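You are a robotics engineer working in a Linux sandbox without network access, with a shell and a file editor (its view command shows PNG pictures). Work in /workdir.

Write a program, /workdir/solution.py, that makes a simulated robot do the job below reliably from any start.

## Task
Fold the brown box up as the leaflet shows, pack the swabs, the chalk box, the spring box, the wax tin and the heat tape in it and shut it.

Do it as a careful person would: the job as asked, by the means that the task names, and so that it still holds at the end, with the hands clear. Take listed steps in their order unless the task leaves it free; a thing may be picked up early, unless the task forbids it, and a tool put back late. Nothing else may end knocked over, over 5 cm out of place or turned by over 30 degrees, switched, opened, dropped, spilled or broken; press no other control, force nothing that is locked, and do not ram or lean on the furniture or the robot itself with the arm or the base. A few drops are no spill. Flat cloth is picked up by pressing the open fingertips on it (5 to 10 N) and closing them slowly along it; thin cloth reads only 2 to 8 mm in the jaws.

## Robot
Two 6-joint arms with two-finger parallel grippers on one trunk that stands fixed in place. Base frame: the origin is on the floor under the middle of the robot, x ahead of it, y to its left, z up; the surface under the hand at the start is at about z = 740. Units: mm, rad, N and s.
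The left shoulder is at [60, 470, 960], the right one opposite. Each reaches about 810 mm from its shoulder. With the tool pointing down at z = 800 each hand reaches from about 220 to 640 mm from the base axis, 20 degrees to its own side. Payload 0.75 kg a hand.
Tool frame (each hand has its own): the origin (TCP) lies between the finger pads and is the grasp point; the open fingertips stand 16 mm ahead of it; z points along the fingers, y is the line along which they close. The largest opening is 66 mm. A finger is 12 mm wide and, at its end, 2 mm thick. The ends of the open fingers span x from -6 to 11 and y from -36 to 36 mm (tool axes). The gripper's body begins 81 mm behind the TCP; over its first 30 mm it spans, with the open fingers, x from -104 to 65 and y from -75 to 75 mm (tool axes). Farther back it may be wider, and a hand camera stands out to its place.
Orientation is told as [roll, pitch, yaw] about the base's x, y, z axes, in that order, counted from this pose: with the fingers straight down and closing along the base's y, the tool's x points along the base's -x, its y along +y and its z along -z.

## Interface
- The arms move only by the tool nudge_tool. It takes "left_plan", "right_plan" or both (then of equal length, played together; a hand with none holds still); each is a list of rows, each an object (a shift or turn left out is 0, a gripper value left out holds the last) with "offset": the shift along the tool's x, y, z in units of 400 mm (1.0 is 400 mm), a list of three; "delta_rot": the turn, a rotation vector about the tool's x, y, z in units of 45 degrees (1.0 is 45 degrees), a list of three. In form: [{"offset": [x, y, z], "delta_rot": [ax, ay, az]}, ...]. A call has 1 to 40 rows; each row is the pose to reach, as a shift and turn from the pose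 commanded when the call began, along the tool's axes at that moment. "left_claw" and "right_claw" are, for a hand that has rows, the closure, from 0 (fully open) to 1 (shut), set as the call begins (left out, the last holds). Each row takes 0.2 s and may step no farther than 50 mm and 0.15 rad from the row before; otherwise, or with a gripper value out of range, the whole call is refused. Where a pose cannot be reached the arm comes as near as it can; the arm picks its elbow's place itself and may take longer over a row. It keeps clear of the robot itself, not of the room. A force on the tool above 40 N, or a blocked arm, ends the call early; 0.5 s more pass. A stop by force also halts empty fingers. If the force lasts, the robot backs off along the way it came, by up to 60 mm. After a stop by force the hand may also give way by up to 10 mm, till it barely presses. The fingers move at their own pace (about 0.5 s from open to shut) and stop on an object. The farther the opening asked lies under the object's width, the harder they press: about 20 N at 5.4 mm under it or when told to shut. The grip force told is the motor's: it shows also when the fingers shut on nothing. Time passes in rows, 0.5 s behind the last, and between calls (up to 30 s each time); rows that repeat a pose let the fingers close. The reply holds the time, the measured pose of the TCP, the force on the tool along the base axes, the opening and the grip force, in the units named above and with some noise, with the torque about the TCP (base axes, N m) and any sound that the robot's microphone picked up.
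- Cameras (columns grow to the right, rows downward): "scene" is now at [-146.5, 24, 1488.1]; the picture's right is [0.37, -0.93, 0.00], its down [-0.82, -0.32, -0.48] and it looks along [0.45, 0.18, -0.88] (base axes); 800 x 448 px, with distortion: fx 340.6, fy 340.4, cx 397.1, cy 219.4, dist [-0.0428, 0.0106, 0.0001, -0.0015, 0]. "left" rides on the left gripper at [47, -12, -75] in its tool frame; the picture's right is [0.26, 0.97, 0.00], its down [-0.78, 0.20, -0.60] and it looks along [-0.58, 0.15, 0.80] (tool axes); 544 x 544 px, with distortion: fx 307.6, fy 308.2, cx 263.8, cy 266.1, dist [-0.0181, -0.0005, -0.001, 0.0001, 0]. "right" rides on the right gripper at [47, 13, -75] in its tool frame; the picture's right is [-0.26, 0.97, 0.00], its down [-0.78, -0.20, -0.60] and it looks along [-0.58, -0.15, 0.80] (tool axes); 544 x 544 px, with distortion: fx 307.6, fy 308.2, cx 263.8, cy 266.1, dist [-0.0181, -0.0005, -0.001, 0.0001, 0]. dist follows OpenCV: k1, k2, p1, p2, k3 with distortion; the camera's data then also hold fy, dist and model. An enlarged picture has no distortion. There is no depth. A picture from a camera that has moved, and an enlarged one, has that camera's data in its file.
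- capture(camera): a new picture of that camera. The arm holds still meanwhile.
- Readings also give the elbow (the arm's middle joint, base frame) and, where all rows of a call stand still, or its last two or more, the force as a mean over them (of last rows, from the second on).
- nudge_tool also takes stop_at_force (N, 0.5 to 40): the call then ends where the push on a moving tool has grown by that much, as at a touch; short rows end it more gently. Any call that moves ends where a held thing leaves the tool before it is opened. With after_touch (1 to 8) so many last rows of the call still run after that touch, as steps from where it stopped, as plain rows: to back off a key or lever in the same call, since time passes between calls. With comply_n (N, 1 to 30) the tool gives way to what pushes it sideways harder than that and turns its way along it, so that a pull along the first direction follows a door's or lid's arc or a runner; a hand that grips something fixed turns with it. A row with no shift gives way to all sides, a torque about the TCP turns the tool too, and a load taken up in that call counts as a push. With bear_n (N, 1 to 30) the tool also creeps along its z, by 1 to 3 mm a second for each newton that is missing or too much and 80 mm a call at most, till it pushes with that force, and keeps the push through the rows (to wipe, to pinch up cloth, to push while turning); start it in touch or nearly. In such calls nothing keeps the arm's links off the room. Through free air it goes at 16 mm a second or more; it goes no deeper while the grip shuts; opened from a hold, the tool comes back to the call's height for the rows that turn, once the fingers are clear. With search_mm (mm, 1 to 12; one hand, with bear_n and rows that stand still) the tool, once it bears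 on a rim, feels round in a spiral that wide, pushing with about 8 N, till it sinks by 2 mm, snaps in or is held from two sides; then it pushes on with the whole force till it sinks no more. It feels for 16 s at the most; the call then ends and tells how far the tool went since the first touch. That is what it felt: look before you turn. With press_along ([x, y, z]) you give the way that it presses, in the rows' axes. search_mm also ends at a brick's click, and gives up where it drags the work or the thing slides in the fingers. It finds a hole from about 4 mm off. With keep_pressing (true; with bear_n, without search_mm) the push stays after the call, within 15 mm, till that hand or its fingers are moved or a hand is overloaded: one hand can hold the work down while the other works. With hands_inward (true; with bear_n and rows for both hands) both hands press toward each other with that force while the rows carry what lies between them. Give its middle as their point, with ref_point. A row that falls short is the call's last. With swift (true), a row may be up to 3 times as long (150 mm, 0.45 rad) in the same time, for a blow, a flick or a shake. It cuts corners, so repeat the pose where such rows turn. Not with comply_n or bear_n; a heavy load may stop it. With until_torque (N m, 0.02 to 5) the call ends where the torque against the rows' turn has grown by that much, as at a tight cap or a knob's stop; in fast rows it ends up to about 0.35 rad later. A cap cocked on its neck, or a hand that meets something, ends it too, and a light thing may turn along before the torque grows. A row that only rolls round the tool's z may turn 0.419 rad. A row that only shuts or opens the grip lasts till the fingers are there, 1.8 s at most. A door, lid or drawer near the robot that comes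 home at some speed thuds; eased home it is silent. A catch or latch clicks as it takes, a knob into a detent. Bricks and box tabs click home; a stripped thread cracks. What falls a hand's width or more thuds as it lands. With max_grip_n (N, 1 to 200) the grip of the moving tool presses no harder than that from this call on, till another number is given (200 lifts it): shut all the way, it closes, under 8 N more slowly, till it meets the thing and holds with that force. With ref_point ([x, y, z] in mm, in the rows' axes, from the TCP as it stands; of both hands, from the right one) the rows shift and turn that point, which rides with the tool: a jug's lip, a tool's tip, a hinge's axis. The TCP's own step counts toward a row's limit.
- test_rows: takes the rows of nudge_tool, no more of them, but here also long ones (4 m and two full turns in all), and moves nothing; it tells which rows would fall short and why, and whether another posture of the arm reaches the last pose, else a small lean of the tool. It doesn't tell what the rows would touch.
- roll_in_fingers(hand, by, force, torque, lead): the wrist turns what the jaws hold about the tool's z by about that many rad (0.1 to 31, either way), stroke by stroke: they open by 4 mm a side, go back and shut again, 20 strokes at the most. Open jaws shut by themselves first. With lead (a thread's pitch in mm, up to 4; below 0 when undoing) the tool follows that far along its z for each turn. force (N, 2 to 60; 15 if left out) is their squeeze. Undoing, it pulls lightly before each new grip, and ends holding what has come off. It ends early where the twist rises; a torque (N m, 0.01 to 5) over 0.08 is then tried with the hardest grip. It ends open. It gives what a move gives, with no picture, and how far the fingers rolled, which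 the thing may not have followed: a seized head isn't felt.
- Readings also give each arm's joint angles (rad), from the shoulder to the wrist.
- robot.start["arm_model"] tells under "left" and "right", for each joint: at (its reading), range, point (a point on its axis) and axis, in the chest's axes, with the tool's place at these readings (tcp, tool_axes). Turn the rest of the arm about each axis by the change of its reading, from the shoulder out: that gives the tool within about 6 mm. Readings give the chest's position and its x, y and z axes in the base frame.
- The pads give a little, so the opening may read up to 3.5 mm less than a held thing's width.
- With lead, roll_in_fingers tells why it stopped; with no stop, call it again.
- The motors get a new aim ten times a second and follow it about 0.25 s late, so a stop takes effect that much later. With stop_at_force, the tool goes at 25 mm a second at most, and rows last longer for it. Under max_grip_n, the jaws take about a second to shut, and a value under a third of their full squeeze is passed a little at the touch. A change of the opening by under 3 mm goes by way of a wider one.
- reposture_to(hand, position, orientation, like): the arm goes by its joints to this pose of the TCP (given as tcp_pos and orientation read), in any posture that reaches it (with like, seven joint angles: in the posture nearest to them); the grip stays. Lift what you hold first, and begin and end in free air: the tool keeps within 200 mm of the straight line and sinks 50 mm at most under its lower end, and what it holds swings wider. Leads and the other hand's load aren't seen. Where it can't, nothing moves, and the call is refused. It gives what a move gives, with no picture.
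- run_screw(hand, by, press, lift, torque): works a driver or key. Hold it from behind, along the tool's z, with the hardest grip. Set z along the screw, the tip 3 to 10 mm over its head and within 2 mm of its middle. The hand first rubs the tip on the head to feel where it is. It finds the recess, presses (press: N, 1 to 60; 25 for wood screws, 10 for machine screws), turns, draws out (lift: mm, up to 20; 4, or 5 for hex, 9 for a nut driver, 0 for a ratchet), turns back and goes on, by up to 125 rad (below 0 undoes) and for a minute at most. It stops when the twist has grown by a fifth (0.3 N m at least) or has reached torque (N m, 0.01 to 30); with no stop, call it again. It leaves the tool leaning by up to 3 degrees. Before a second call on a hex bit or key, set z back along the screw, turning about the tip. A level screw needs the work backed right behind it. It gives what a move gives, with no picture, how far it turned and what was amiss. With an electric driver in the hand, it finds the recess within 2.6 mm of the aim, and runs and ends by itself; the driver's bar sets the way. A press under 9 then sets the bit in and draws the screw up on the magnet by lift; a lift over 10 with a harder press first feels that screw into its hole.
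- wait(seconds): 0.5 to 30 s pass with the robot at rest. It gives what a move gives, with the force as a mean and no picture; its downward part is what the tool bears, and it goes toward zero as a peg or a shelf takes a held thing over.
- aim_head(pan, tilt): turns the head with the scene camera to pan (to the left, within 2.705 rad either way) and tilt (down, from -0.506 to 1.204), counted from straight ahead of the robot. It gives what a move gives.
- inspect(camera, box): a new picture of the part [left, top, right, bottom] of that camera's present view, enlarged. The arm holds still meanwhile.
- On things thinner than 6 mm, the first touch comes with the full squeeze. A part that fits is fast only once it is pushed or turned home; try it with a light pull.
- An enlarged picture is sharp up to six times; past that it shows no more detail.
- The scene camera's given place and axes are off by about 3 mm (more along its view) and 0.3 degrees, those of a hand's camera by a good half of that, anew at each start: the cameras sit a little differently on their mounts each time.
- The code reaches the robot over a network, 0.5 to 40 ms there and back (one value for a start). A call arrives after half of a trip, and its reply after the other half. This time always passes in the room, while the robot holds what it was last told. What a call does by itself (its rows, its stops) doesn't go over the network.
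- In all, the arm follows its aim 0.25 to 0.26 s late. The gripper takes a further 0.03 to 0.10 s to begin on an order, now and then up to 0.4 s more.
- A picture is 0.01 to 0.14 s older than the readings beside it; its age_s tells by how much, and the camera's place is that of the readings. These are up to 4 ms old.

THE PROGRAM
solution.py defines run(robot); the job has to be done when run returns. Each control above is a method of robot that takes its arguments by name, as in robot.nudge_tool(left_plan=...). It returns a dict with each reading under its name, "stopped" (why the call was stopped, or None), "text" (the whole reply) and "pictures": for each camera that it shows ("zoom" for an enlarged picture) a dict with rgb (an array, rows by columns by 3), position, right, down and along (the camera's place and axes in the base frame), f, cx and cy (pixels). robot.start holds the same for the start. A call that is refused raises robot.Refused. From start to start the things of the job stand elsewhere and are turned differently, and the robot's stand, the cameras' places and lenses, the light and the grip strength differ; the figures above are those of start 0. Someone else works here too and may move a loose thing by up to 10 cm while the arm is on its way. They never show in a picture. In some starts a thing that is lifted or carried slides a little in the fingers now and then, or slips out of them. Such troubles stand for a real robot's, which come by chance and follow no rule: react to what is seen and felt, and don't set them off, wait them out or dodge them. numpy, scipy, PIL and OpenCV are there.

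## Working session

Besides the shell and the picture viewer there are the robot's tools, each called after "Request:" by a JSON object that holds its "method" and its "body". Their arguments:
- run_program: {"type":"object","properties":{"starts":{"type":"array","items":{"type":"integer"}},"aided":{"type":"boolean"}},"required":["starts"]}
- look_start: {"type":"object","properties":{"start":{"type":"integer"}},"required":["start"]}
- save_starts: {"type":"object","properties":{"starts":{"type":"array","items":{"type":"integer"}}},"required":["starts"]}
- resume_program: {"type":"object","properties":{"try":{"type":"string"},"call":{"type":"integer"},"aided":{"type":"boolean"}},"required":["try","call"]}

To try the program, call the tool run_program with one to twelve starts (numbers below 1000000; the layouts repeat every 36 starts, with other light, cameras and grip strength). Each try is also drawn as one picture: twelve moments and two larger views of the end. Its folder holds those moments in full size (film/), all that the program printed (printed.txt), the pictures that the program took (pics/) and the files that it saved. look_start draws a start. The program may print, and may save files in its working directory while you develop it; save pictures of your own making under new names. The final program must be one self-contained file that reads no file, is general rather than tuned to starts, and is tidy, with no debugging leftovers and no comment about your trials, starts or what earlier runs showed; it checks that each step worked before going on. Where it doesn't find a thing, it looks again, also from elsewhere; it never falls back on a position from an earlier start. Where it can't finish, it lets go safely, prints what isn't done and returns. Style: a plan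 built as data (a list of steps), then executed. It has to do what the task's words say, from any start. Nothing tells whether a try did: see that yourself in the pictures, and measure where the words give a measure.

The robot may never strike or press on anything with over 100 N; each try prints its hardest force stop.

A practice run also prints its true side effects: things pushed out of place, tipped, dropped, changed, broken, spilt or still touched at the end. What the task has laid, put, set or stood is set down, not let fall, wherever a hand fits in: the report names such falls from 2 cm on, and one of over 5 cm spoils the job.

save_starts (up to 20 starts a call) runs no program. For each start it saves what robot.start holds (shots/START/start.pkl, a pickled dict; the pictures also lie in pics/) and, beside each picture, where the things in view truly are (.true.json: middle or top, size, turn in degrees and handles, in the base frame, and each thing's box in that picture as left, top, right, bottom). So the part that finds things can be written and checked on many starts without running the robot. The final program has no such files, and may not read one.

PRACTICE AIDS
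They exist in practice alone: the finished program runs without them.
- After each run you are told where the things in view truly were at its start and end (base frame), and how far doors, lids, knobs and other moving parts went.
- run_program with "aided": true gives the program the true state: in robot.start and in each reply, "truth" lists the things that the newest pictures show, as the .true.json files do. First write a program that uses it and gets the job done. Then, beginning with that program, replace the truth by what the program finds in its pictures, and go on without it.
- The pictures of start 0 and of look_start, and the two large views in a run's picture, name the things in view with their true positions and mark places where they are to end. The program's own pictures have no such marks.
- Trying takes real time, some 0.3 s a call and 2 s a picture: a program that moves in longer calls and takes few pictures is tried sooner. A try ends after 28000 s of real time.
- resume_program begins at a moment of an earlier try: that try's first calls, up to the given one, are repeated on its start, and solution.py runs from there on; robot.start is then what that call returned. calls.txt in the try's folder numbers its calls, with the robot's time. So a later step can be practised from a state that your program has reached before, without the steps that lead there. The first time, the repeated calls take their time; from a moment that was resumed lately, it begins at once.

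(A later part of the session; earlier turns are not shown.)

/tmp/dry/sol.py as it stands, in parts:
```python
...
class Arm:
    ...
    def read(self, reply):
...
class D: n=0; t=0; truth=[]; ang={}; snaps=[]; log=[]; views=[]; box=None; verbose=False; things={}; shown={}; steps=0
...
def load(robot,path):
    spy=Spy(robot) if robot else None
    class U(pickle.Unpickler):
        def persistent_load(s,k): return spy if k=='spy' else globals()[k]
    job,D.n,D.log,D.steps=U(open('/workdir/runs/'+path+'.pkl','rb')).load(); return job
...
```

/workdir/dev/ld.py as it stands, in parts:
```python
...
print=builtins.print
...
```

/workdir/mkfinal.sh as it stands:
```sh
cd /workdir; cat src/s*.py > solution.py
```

Request:
{"method": "resume_program", "body": {"try": "097_start167", "call": 503}}

```text
start 167: the program ran to its end; ended at 1224 s after 63 calls; force stops 0; side effects: none; picture: runs/099_start167/film.png
truly, at the start (base frame, mm): brown box middle [437.0, -215.0, 741.0], turned -172.0 degrees; swabs middle [480.0, 182.0, 750.0], turned 115.0 degrees; brown box inside top [438.0, -217.0, 743.0], turned -172.0 degrees; chalk box middle [384.0, 276.0, 749.0], turned -116.0 degrees; spring box middle [562.0, 44.0, 750.0], turned -142.0 degrees; wax tin middle [440.0, 73.0, 750.0], turned 112.0 degrees; heat tape middle [288.0, 33.0, 749.0], turned 78.0 degrees; brown box right front ear middle [290.0, -113.0, 741.0], turned to -0.0 degrees (shut 90.0, open 0.0); brown box front wall middle [420.0, -96.0, 741.0], turned to -0.0 degrees (shut 90.0, open 0.0); brown box right side middle [308.0, -234.0, 741.0], turned to 0.0 degrees (shut 90.0, open 0.0); brown box wall top middle [416.0, -69.0, 741.0], turned to -0.0 degrees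 (shut 90.0, open 0.0); brown box inner wall middle [412.0, -42.0, 741.0], turned to 0.0 degrees (shut 90.0, open 0.0); brown box right back ear middle [326.0, -353.0, 741.0], turned to 0.0 degrees (shut 90.0, open 0.0); brown box left front ear middle [549.0, -75.0, 741.0], turned to -0.0 degrees (shut 90.0, open 0.0); brown box back wall middle [455.0, -335.0, 741.0], turned to -0.0 degrees (shut 90.0, open 0.0); brown box left side middle [567.0, -196.0, 741.0], turned to 0.0 degrees (shut 90.0, open 0.0)
truly, at the end (base frame, mm): brown box middle [385.0, -31.0, 741.0], turned 180.0 degrees; swabs middle [379.0, -4.0, 753.0], turned 98.0 degrees; brown box inside top [385.0, -33.0, 743.0], turned 180.0 degrees; chalk box middle [439.0, 2.0, 752.0], turned -179.0 degrees; spring box middle [339.0, -79.0, 753.0], turned -89.0 degrees; wax tin middle [422.0, -83.0, 753.0], turned 112.0 degrees; heat tape middle [326.0, -4.0, 752.0], turned 92.0 degrees; brown box wall top middle [386.0, 62.0, 789.0], turned to 91.5 degrees (shut 90.0, open 0.0); brown box front wall middle [386.0, 65.0, 766.0], turned to 89.4 degrees (shut 90.0, open 0.0); brown box inner wall middle [386.0, 58.0, 766.0], turned to 87.7 degrees (shut 90.0, open 0.0); brown box lid flap middle [386.0, 52.0, 763.0], turned to 98.1 degrees (shut 90.0, open 0.0); brown box right front ear middle [308.0, 62.0, 766.0], turned to 89.6 degrees (shut 90.0, open 0.0); brown box right lid wing middle [283.0, -33.0, 767.0], turned to 87.8 degrees (shut 90.0, open 0.0); brown box right side middle [279.0, -31.0, 766.0], turned to 90.0 degrees (shut 90.0, open 0.0); brown box lid middle [385.0, -36.0, 786.0], turned to 91.7 degrees (shut 90.0, open 0.0); brown box left side middle [492.0, -32.0, 766.0], turned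 to 89.8 degrees (shut 90.0, open 0.0)
truly, parts that move: brown box right front ear turns from 90 (shut) to 0 (open) degrees: -0 at the start, -57.8 to 155.5 on the way, 89.6 at the end; brown box front wall turns from 90 (shut) to 0 (open) degrees: -0 at the start, -1.6 to 90.7 on the way, 89.4 at the end; brown box right side turns from 90 (shut) to 0 (open) degrees: 0 at the start, 0 to 156.3 on the way, 90 at the end; brown box wall top turns from 90 (shut) to 0 (open) degrees: -0 at the start, -0.3 to 98 on the way, 91.5 at the end; brown box inner wall turns from 90 (shut) to 0 (open) degrees: 0 at the start, 0 to 108.9 on the way, 87.7 at the end; brown box right back ear turns from 90 (shut) to 0 (open) degrees: 0 at the start, -58.2 to 154.8 on the way, 89.9 at the end; brown box left front ear turns from 90 (shut) to 0 (open) degrees: -0 at the start, -34 to 155.1 on the way, 89.6 at the end; brown box back wall turns from 90 (shut) to 0 (open) degrees: -0 at the start, -0.6 to 27.8 on the way, 27.3 at the end
FAILEDTEXT
Could not 0 a move ended early: out of reach [ 33.3  12.7 103.7 -91.6  -0.3  75.7]
DONE
```

```bash
cd /workdir && cut -c1-420 runs/099_start167/log.txt | grep -v "^left\|^chest\|^head" | head -90
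```

```text
FAILEDTEXT
time_s: 902.8
right_tcp_pos: [537.5, -155.3, 1016.7]
right_orientation: [-0.499, -1.038, 1.152]
right_force: [5.0, 2.3, -3.3]
right_torque: [0.06, 0.05, 0.3]
right_width: 65.6
right_gripper_force: 0.1
right_joint angles: [0.581, 0.223, 0.0, 1.81, -1.599, -0.005, 1.321]
right_elbow: [164.1, -402.1, 1239.1]
right hand out of reach, approached as far as the arm can: row 9 (row 9: the arm can't take that pose from this posture; short by 28.0 mm and 0.087 rad)
right joints allow a turn about the tool's z of: [6.283, -5.76]
!! 2 None ["right hand out of reach, approached as far as the arm can: row 9 (row 9: the arm can't take that pose from this posture; short by 28.0 mm and 0.087 rad)"]
Could not 0 a move ended early: out of reach [ 33.3  12.7 103.7 -91.6  -0.3  75.7]
0 0 8 24 [array([92. ,  6.6]), array([96.9,  1.4]), array([-77.9,   4. ])]
1 1 14 24 [array([-75.2,   6.1]), array([-80.4,   0.7]), array([94.5,  4.8])]
2 1 8 24 [array([92.5,  6.8]), array([97.5,  1.5]), array([-77.3,   4. ])]
3 1 14 24 [array([-76.7,   6.1]), array([-82. ,   0.7]), array([92.8,  4.8])]
4 1 8 24 [array([90.9,  6.7]), array([95.9,  1.4]), array([-78.8,   4.1])]
5 1 14 24 [array([-75.8,   6.4]), array([-81.1,   0.8]), array([93.7,  4.6])]
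6 1 8 24 [array([91.5,  6.6]), array([96.6,  1.2]), array([-78.1,   4.4])]
7 1 14 24 [array([-74. ,   5.8]), array([-79.2,   0.7]), array([95.9,  5.1])]
8 1 8 24 [array([94.,  7.]), array([98.9,  1.7]), array([-76.1,   3.8])]
9 1 14 24 [array([-76.3,   6.4]), array([-81.6,   0.8]), array([93.3,  4.6])]
10 1 8 24 [array([91.2,  6.5]), array([96.3,  1.2]), array([-78.5,   4.3])]
11 1 14 24 [array([-74.6,   7. ]), array([-79.8,   1.5]), array([95.2,  3.9])]
12 1 8 24 [array([93.1,  5.6]), array([98. ,  0.7]), array([-76.8,   5.1])]
13 1 14 24 [array([-74.,   5.]), array([100.9,   0.7]), array([95.9,  6.1])]
14 1 8 24 [array([94. ,  7.8]), array([98.9,  2.5]), array([-76. ,   3.1])]
15 1 15 24 [array([-80.8,   3.1]), array([94.1,  2.2]), array([89.1,  7.3])]
16 1 8 24 [array([92. ,  3.9]), array([-82.9,   1.3]), array([-77.7,   6.7])]
17 1 14 24 [array([-76.4,   6.8]), array([-81.7,   1.3]), array([93.1,  4. ])]
18 1 8 24 [array([90.9,  5.8]), array([95.9,  0.7]), array([-78.8,   4.9])]
19 1 14 24 [array([-74.6,   5.3]), array([100.2,   0.7]), array([95.2,  5.8])]
20 1 8 24 [array([93.2,  7.6]), array([98.1,  2.2]), array([-76.7,   3.4])]
21 1 14 24 [array([-75.6,   7.3]), array([-80.9,   1.7]), array([94. ,  3.6])]
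22 1 8 24 [array([91.9,  5.4]), array([96.9,  0.7]), array([-77.8,   5.4])]
23 1 14 24 [array([-77.5,   7. ]), array([-82.9,   1.5]), array([91.9,  3.9])]
24 1 8 24 [array([89.8,  5.8]), array([94.9,  0.7]), array([-79.7,   5. ])]
25 1 14 24 [array([-76.6,   6.1]), array([-82. ,   0.7]), array([92.9,  4.9])]
26 1 8 24 [array([90.8,  6.8]), array([95.9,  1.5]), array([-78.9,   4. ])]
27 1 14 24 [array([-76. ,   6.2]), array([-81.3,   0.7]), array([93.6,  4.7])]
28 1 8 24 [array([91.7,  6.4]), array([96.7,  1.1]), array([-78. ,   4.4])]
29 1 14 24 [array([-74. ,   5.7]), array([-79.2,   0.7]), array([95.8,  5.4])]
30 1 8 24 [array([94. ,  7.2]), array([98.9,  1.9]), array([-76. ,   3.7])]
31 1 14 24 [array([-75.9,   7.2]), array([-81.2,   1.6]), array([93.6,  3.7])]
32 1 8 24 [array([91.6,  5.5]), array([96.7,  0.7]), array([-78. ,   5.2])]
33 1 14 24 [array([-76.5,   7.5]), array([-81.8,   2. ]), array([93. ,  3.4])]
34 1 8 24 [array([90.8,  5.1]), array([-84. ,   0.7]), array([-78.7,   5.6])]
35 1 14 24 [array([-76.5,   6. ]), array([-81.9,   0.7]), array([93.,  5.])]
36 1 8 24 [array([90.9,  6.8]), array([95.9,  1.5]), array([-78.7,   4.1])]
37 1 14 24 [array([-74.9,   6.7]), array([-80.2,   1.1]), array([94.7,  4.3])]
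38 1 8 24 [array([92.6,  5.9]), array([97.6,  0.7]), array([-77.1,   4.9])]
39 1 14 24 [array([-74.4,   7.5]), array([-79.6,   2. ]), array([95.4,  3.2])]
40 1 8 24 [array([93.4,  4.8]), array([-81.7,   0.7]), array([-76.6,   5.8])]
41 1 14 24 [array([-76.7,   6.7]), array([-82. ,   1.2]), array([92.8,  4.2])]
42 1 8 24 [array([90.8,  5.8]), array([95.9,  0.7]), array([-78.8,   4.9])]
43 1 14 24 [array([-76.3,   5.7]), array([-81.6,   0.7]), array([93.2,  5.4])]
44 1 8 24 [array([91.2,  7.1]), array([96.3,  1.8]), array([-78.4,   3.8])]
45 1 14 23 [array([-77.3,   4.9]), array([97.3,  0.7]), array([92.1,  6.1])]
46 1 7 23 [array([90.2,  7.8]), array([95.4,  2.4]), array([-79.4,   3.1])]
47 1 14 23 [array([-78. ,   3.9]), array([96.6,  1.8]), array([91.4,  7.3])]
48 1 8 23 [array([94.7,  3.6]), array([-80.,   2.]), array([-74.5,   7.8])]
49 1 14 24 [array([-75.7,   5.8]), array([-80.9,   0.7]), array([94. ,  5.2])]
50 1 8 24 [array([92.3,  7. ]), array([97.3,  1.7]), array([-77.5,   3.8])]
51 1 14 24 [array([-75.8,   6.9]), array([-81.1,   1.4]), array([93.7,  4. ])]
52 1 8 24 [array([91.9,  5.8]), array([96.9,  0.7]), array([-77.8,   4.9])]
53 1 14 24 [array([-77.6,   7.7]), array([-83. ,   2.2]), array([91.7,  3.2])]
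54 1 8 24 [array([89.7,  5. ]), array([-85.1,   0.7]), array([-79.7,   5.7])]
55 1 14 24 [array([-75.3,   7. ]), array([-80.6,   1.4]), array([94.4,  3.9])]
56 1 8 24 [array([92.5,  5.7]), array([97.5,  0.7]), array([-77.3,   5. ])]
57 1 14 24 [array([-75.3,   7.7]), array([-80.5,   2.2]), array([94.4,  3. ])]
58 1 8 24 [array([92.5,  4.7]), array([-82.5,   0.7]), array([-77.3,   5.9])]
59 1 14 24 [array([-74.4,   4.2]), array([100.4,   1.4]), array([95.5,  6.9])]
DONE
```

```bash
cd /workdir/dev && cat > t_cross.py <<'E'
from ld import *
for d in ('098_start158','098_start167','098_start166'):
    job=load(None,d+'/c27'); T=open('../runs/'+d+'/log.txt').read().split('\n')
    for h in ('left','right'):
        R=[l for l in D.log if l[1]==h]
        for a,b in zip(R,R[1:]):
            if a[3][4]*b[3][4]<0 or abs(b[3][4])<0.05: print(d,h,b[0],np.degrees(a[3][3:5]),np.degrees(b[3][3:5]),[t[:30] for t in T if t.startswith('%d '%b[0])])
E
python t_cross.py
```

```text
098_start158 left 80 [38.  56.1] [4.1 0.1] ['80 125 put_aside+6 l e [ 1.5 -']
098_start158 left 81 [4.1 0.1] [ 3.  -6.9] ['81 127 set_down+4 l e [-1.5  0']
098_start158 left 86 [ 1.3 -4.4] [-21.3  74.5] ['86 137 take+9 l e [0.3 0.5 0.4']
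098_start158 right 28 [ 0.  85.9] [ -0. -10.] ['28 42 calibrate+8 r e [1.3 0.7']
098_start158 right 31 [ -0. -10.] [-0. 51.] ['31 46 calibrate+8 r e [0.6 0.5']
098_start158 right 386 [119.5  29.2] [105.3 -91. ] ['386 690 fold_in+19 r e [-1.6  ']
098_start158 right 394 [128.4 -48.6] [75.2 64.1] ['394 711 flatten_flap+11 r e [ ']
098_start158 right 496 [-84.3   5.4] [-119.2  -38.7] ['496 870 swing_lid+23 r e [ 0.3']
098_start158 right 502 [-118.4  -38. ] [-0.  85.9] ['502 893 park+5 r e [1.9 0.5 0.']
098_start167 left 9 [ 0.  85.9] [ 0.  -7.8] ['9 12 calibrate+8 l e [ 1.6  0.']
098_start167 left 12 [ 0.  -7.8] [ 0.  65.9] ['12 16 calibrate+8 l e [-0.1 -2']
098_start167 left 435 [ 0.1 12.2] [ 3.8 -3.1] ['435 773 draw_nearer+13 l e [-0']
098_start167 left 436 [ 3.8 -3.1] [3.8 0.9] ['436 775 draw_nearer+15 l e [0.']
098_start167 right 28 [ 0.  85.9] [ -0.  -11.2] ['28 42 calibrate+8 r e [0.3 0.5']
098_start167 right 31 [ -0.  -11.2] [ 0.  45.9] ['31 45 calibrate+8 r e [ 2.  -0']
098_start167 right 374 [121.7  26.3] [107.1 -93.3] ['374 670 fold_in+19 r e [ 0.3 -']
098_start167 right 382 [128.9 -53.2] [75.2 63.1] ['382 689 flatten_flap+11 r e [0']
098_start167 right 492 [-90.1   6.6] [-119.9  -38.9] ['492 873 swing_lid+23 r e [ 1.5']
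098_start167 right 498 [-119.   -38.2] [-0.  85.9] ['498 896 park+5 r e [ 0.3 -0.7 ']
098_start166 left 494 [-19.    3.2] [ 0.2 -8.8] ['494 869 take+15 l e [-1.7  0.4']
098_start166 left 498 [ 0.2 -8.8] [0.2 5.6] ['498 874 take+20 l e [-0.7 -1.8']
098_start166 right 28 [ 0.  85.9] [ -0. -10.] ['28 42 calibrate+8 r e [ 0.5 -0']
098_start166 right 31 [ -0. -10.] [-0.  45.9] ['31 46 calibrate+8 r e [0.7 0.3']
098_start166 right 426 [117.1  29.2] [102.  -91.3] ['426 753 fold_in+19 r e [ 0.9 -']
098_start166 right 434 [124.3 -49.1] [70.9 64.6] ['434 772 flatten_flap+11 r e [ ']
098_start166 right 543 [-78.2   4.2] [-124.5  -39.6] ['543 949 swing_lid+23 r e [ 3.8']
098_start166 right 549 [-123.7  -38.9] [-0.  85.9] ['549 972 park+5 r e [ 0.8 -2.2 ']
```

```bash
cd /workdir && sh mkfinal.sh && cp solution.py dev/final_v3.py
```

```text
(no output)
```

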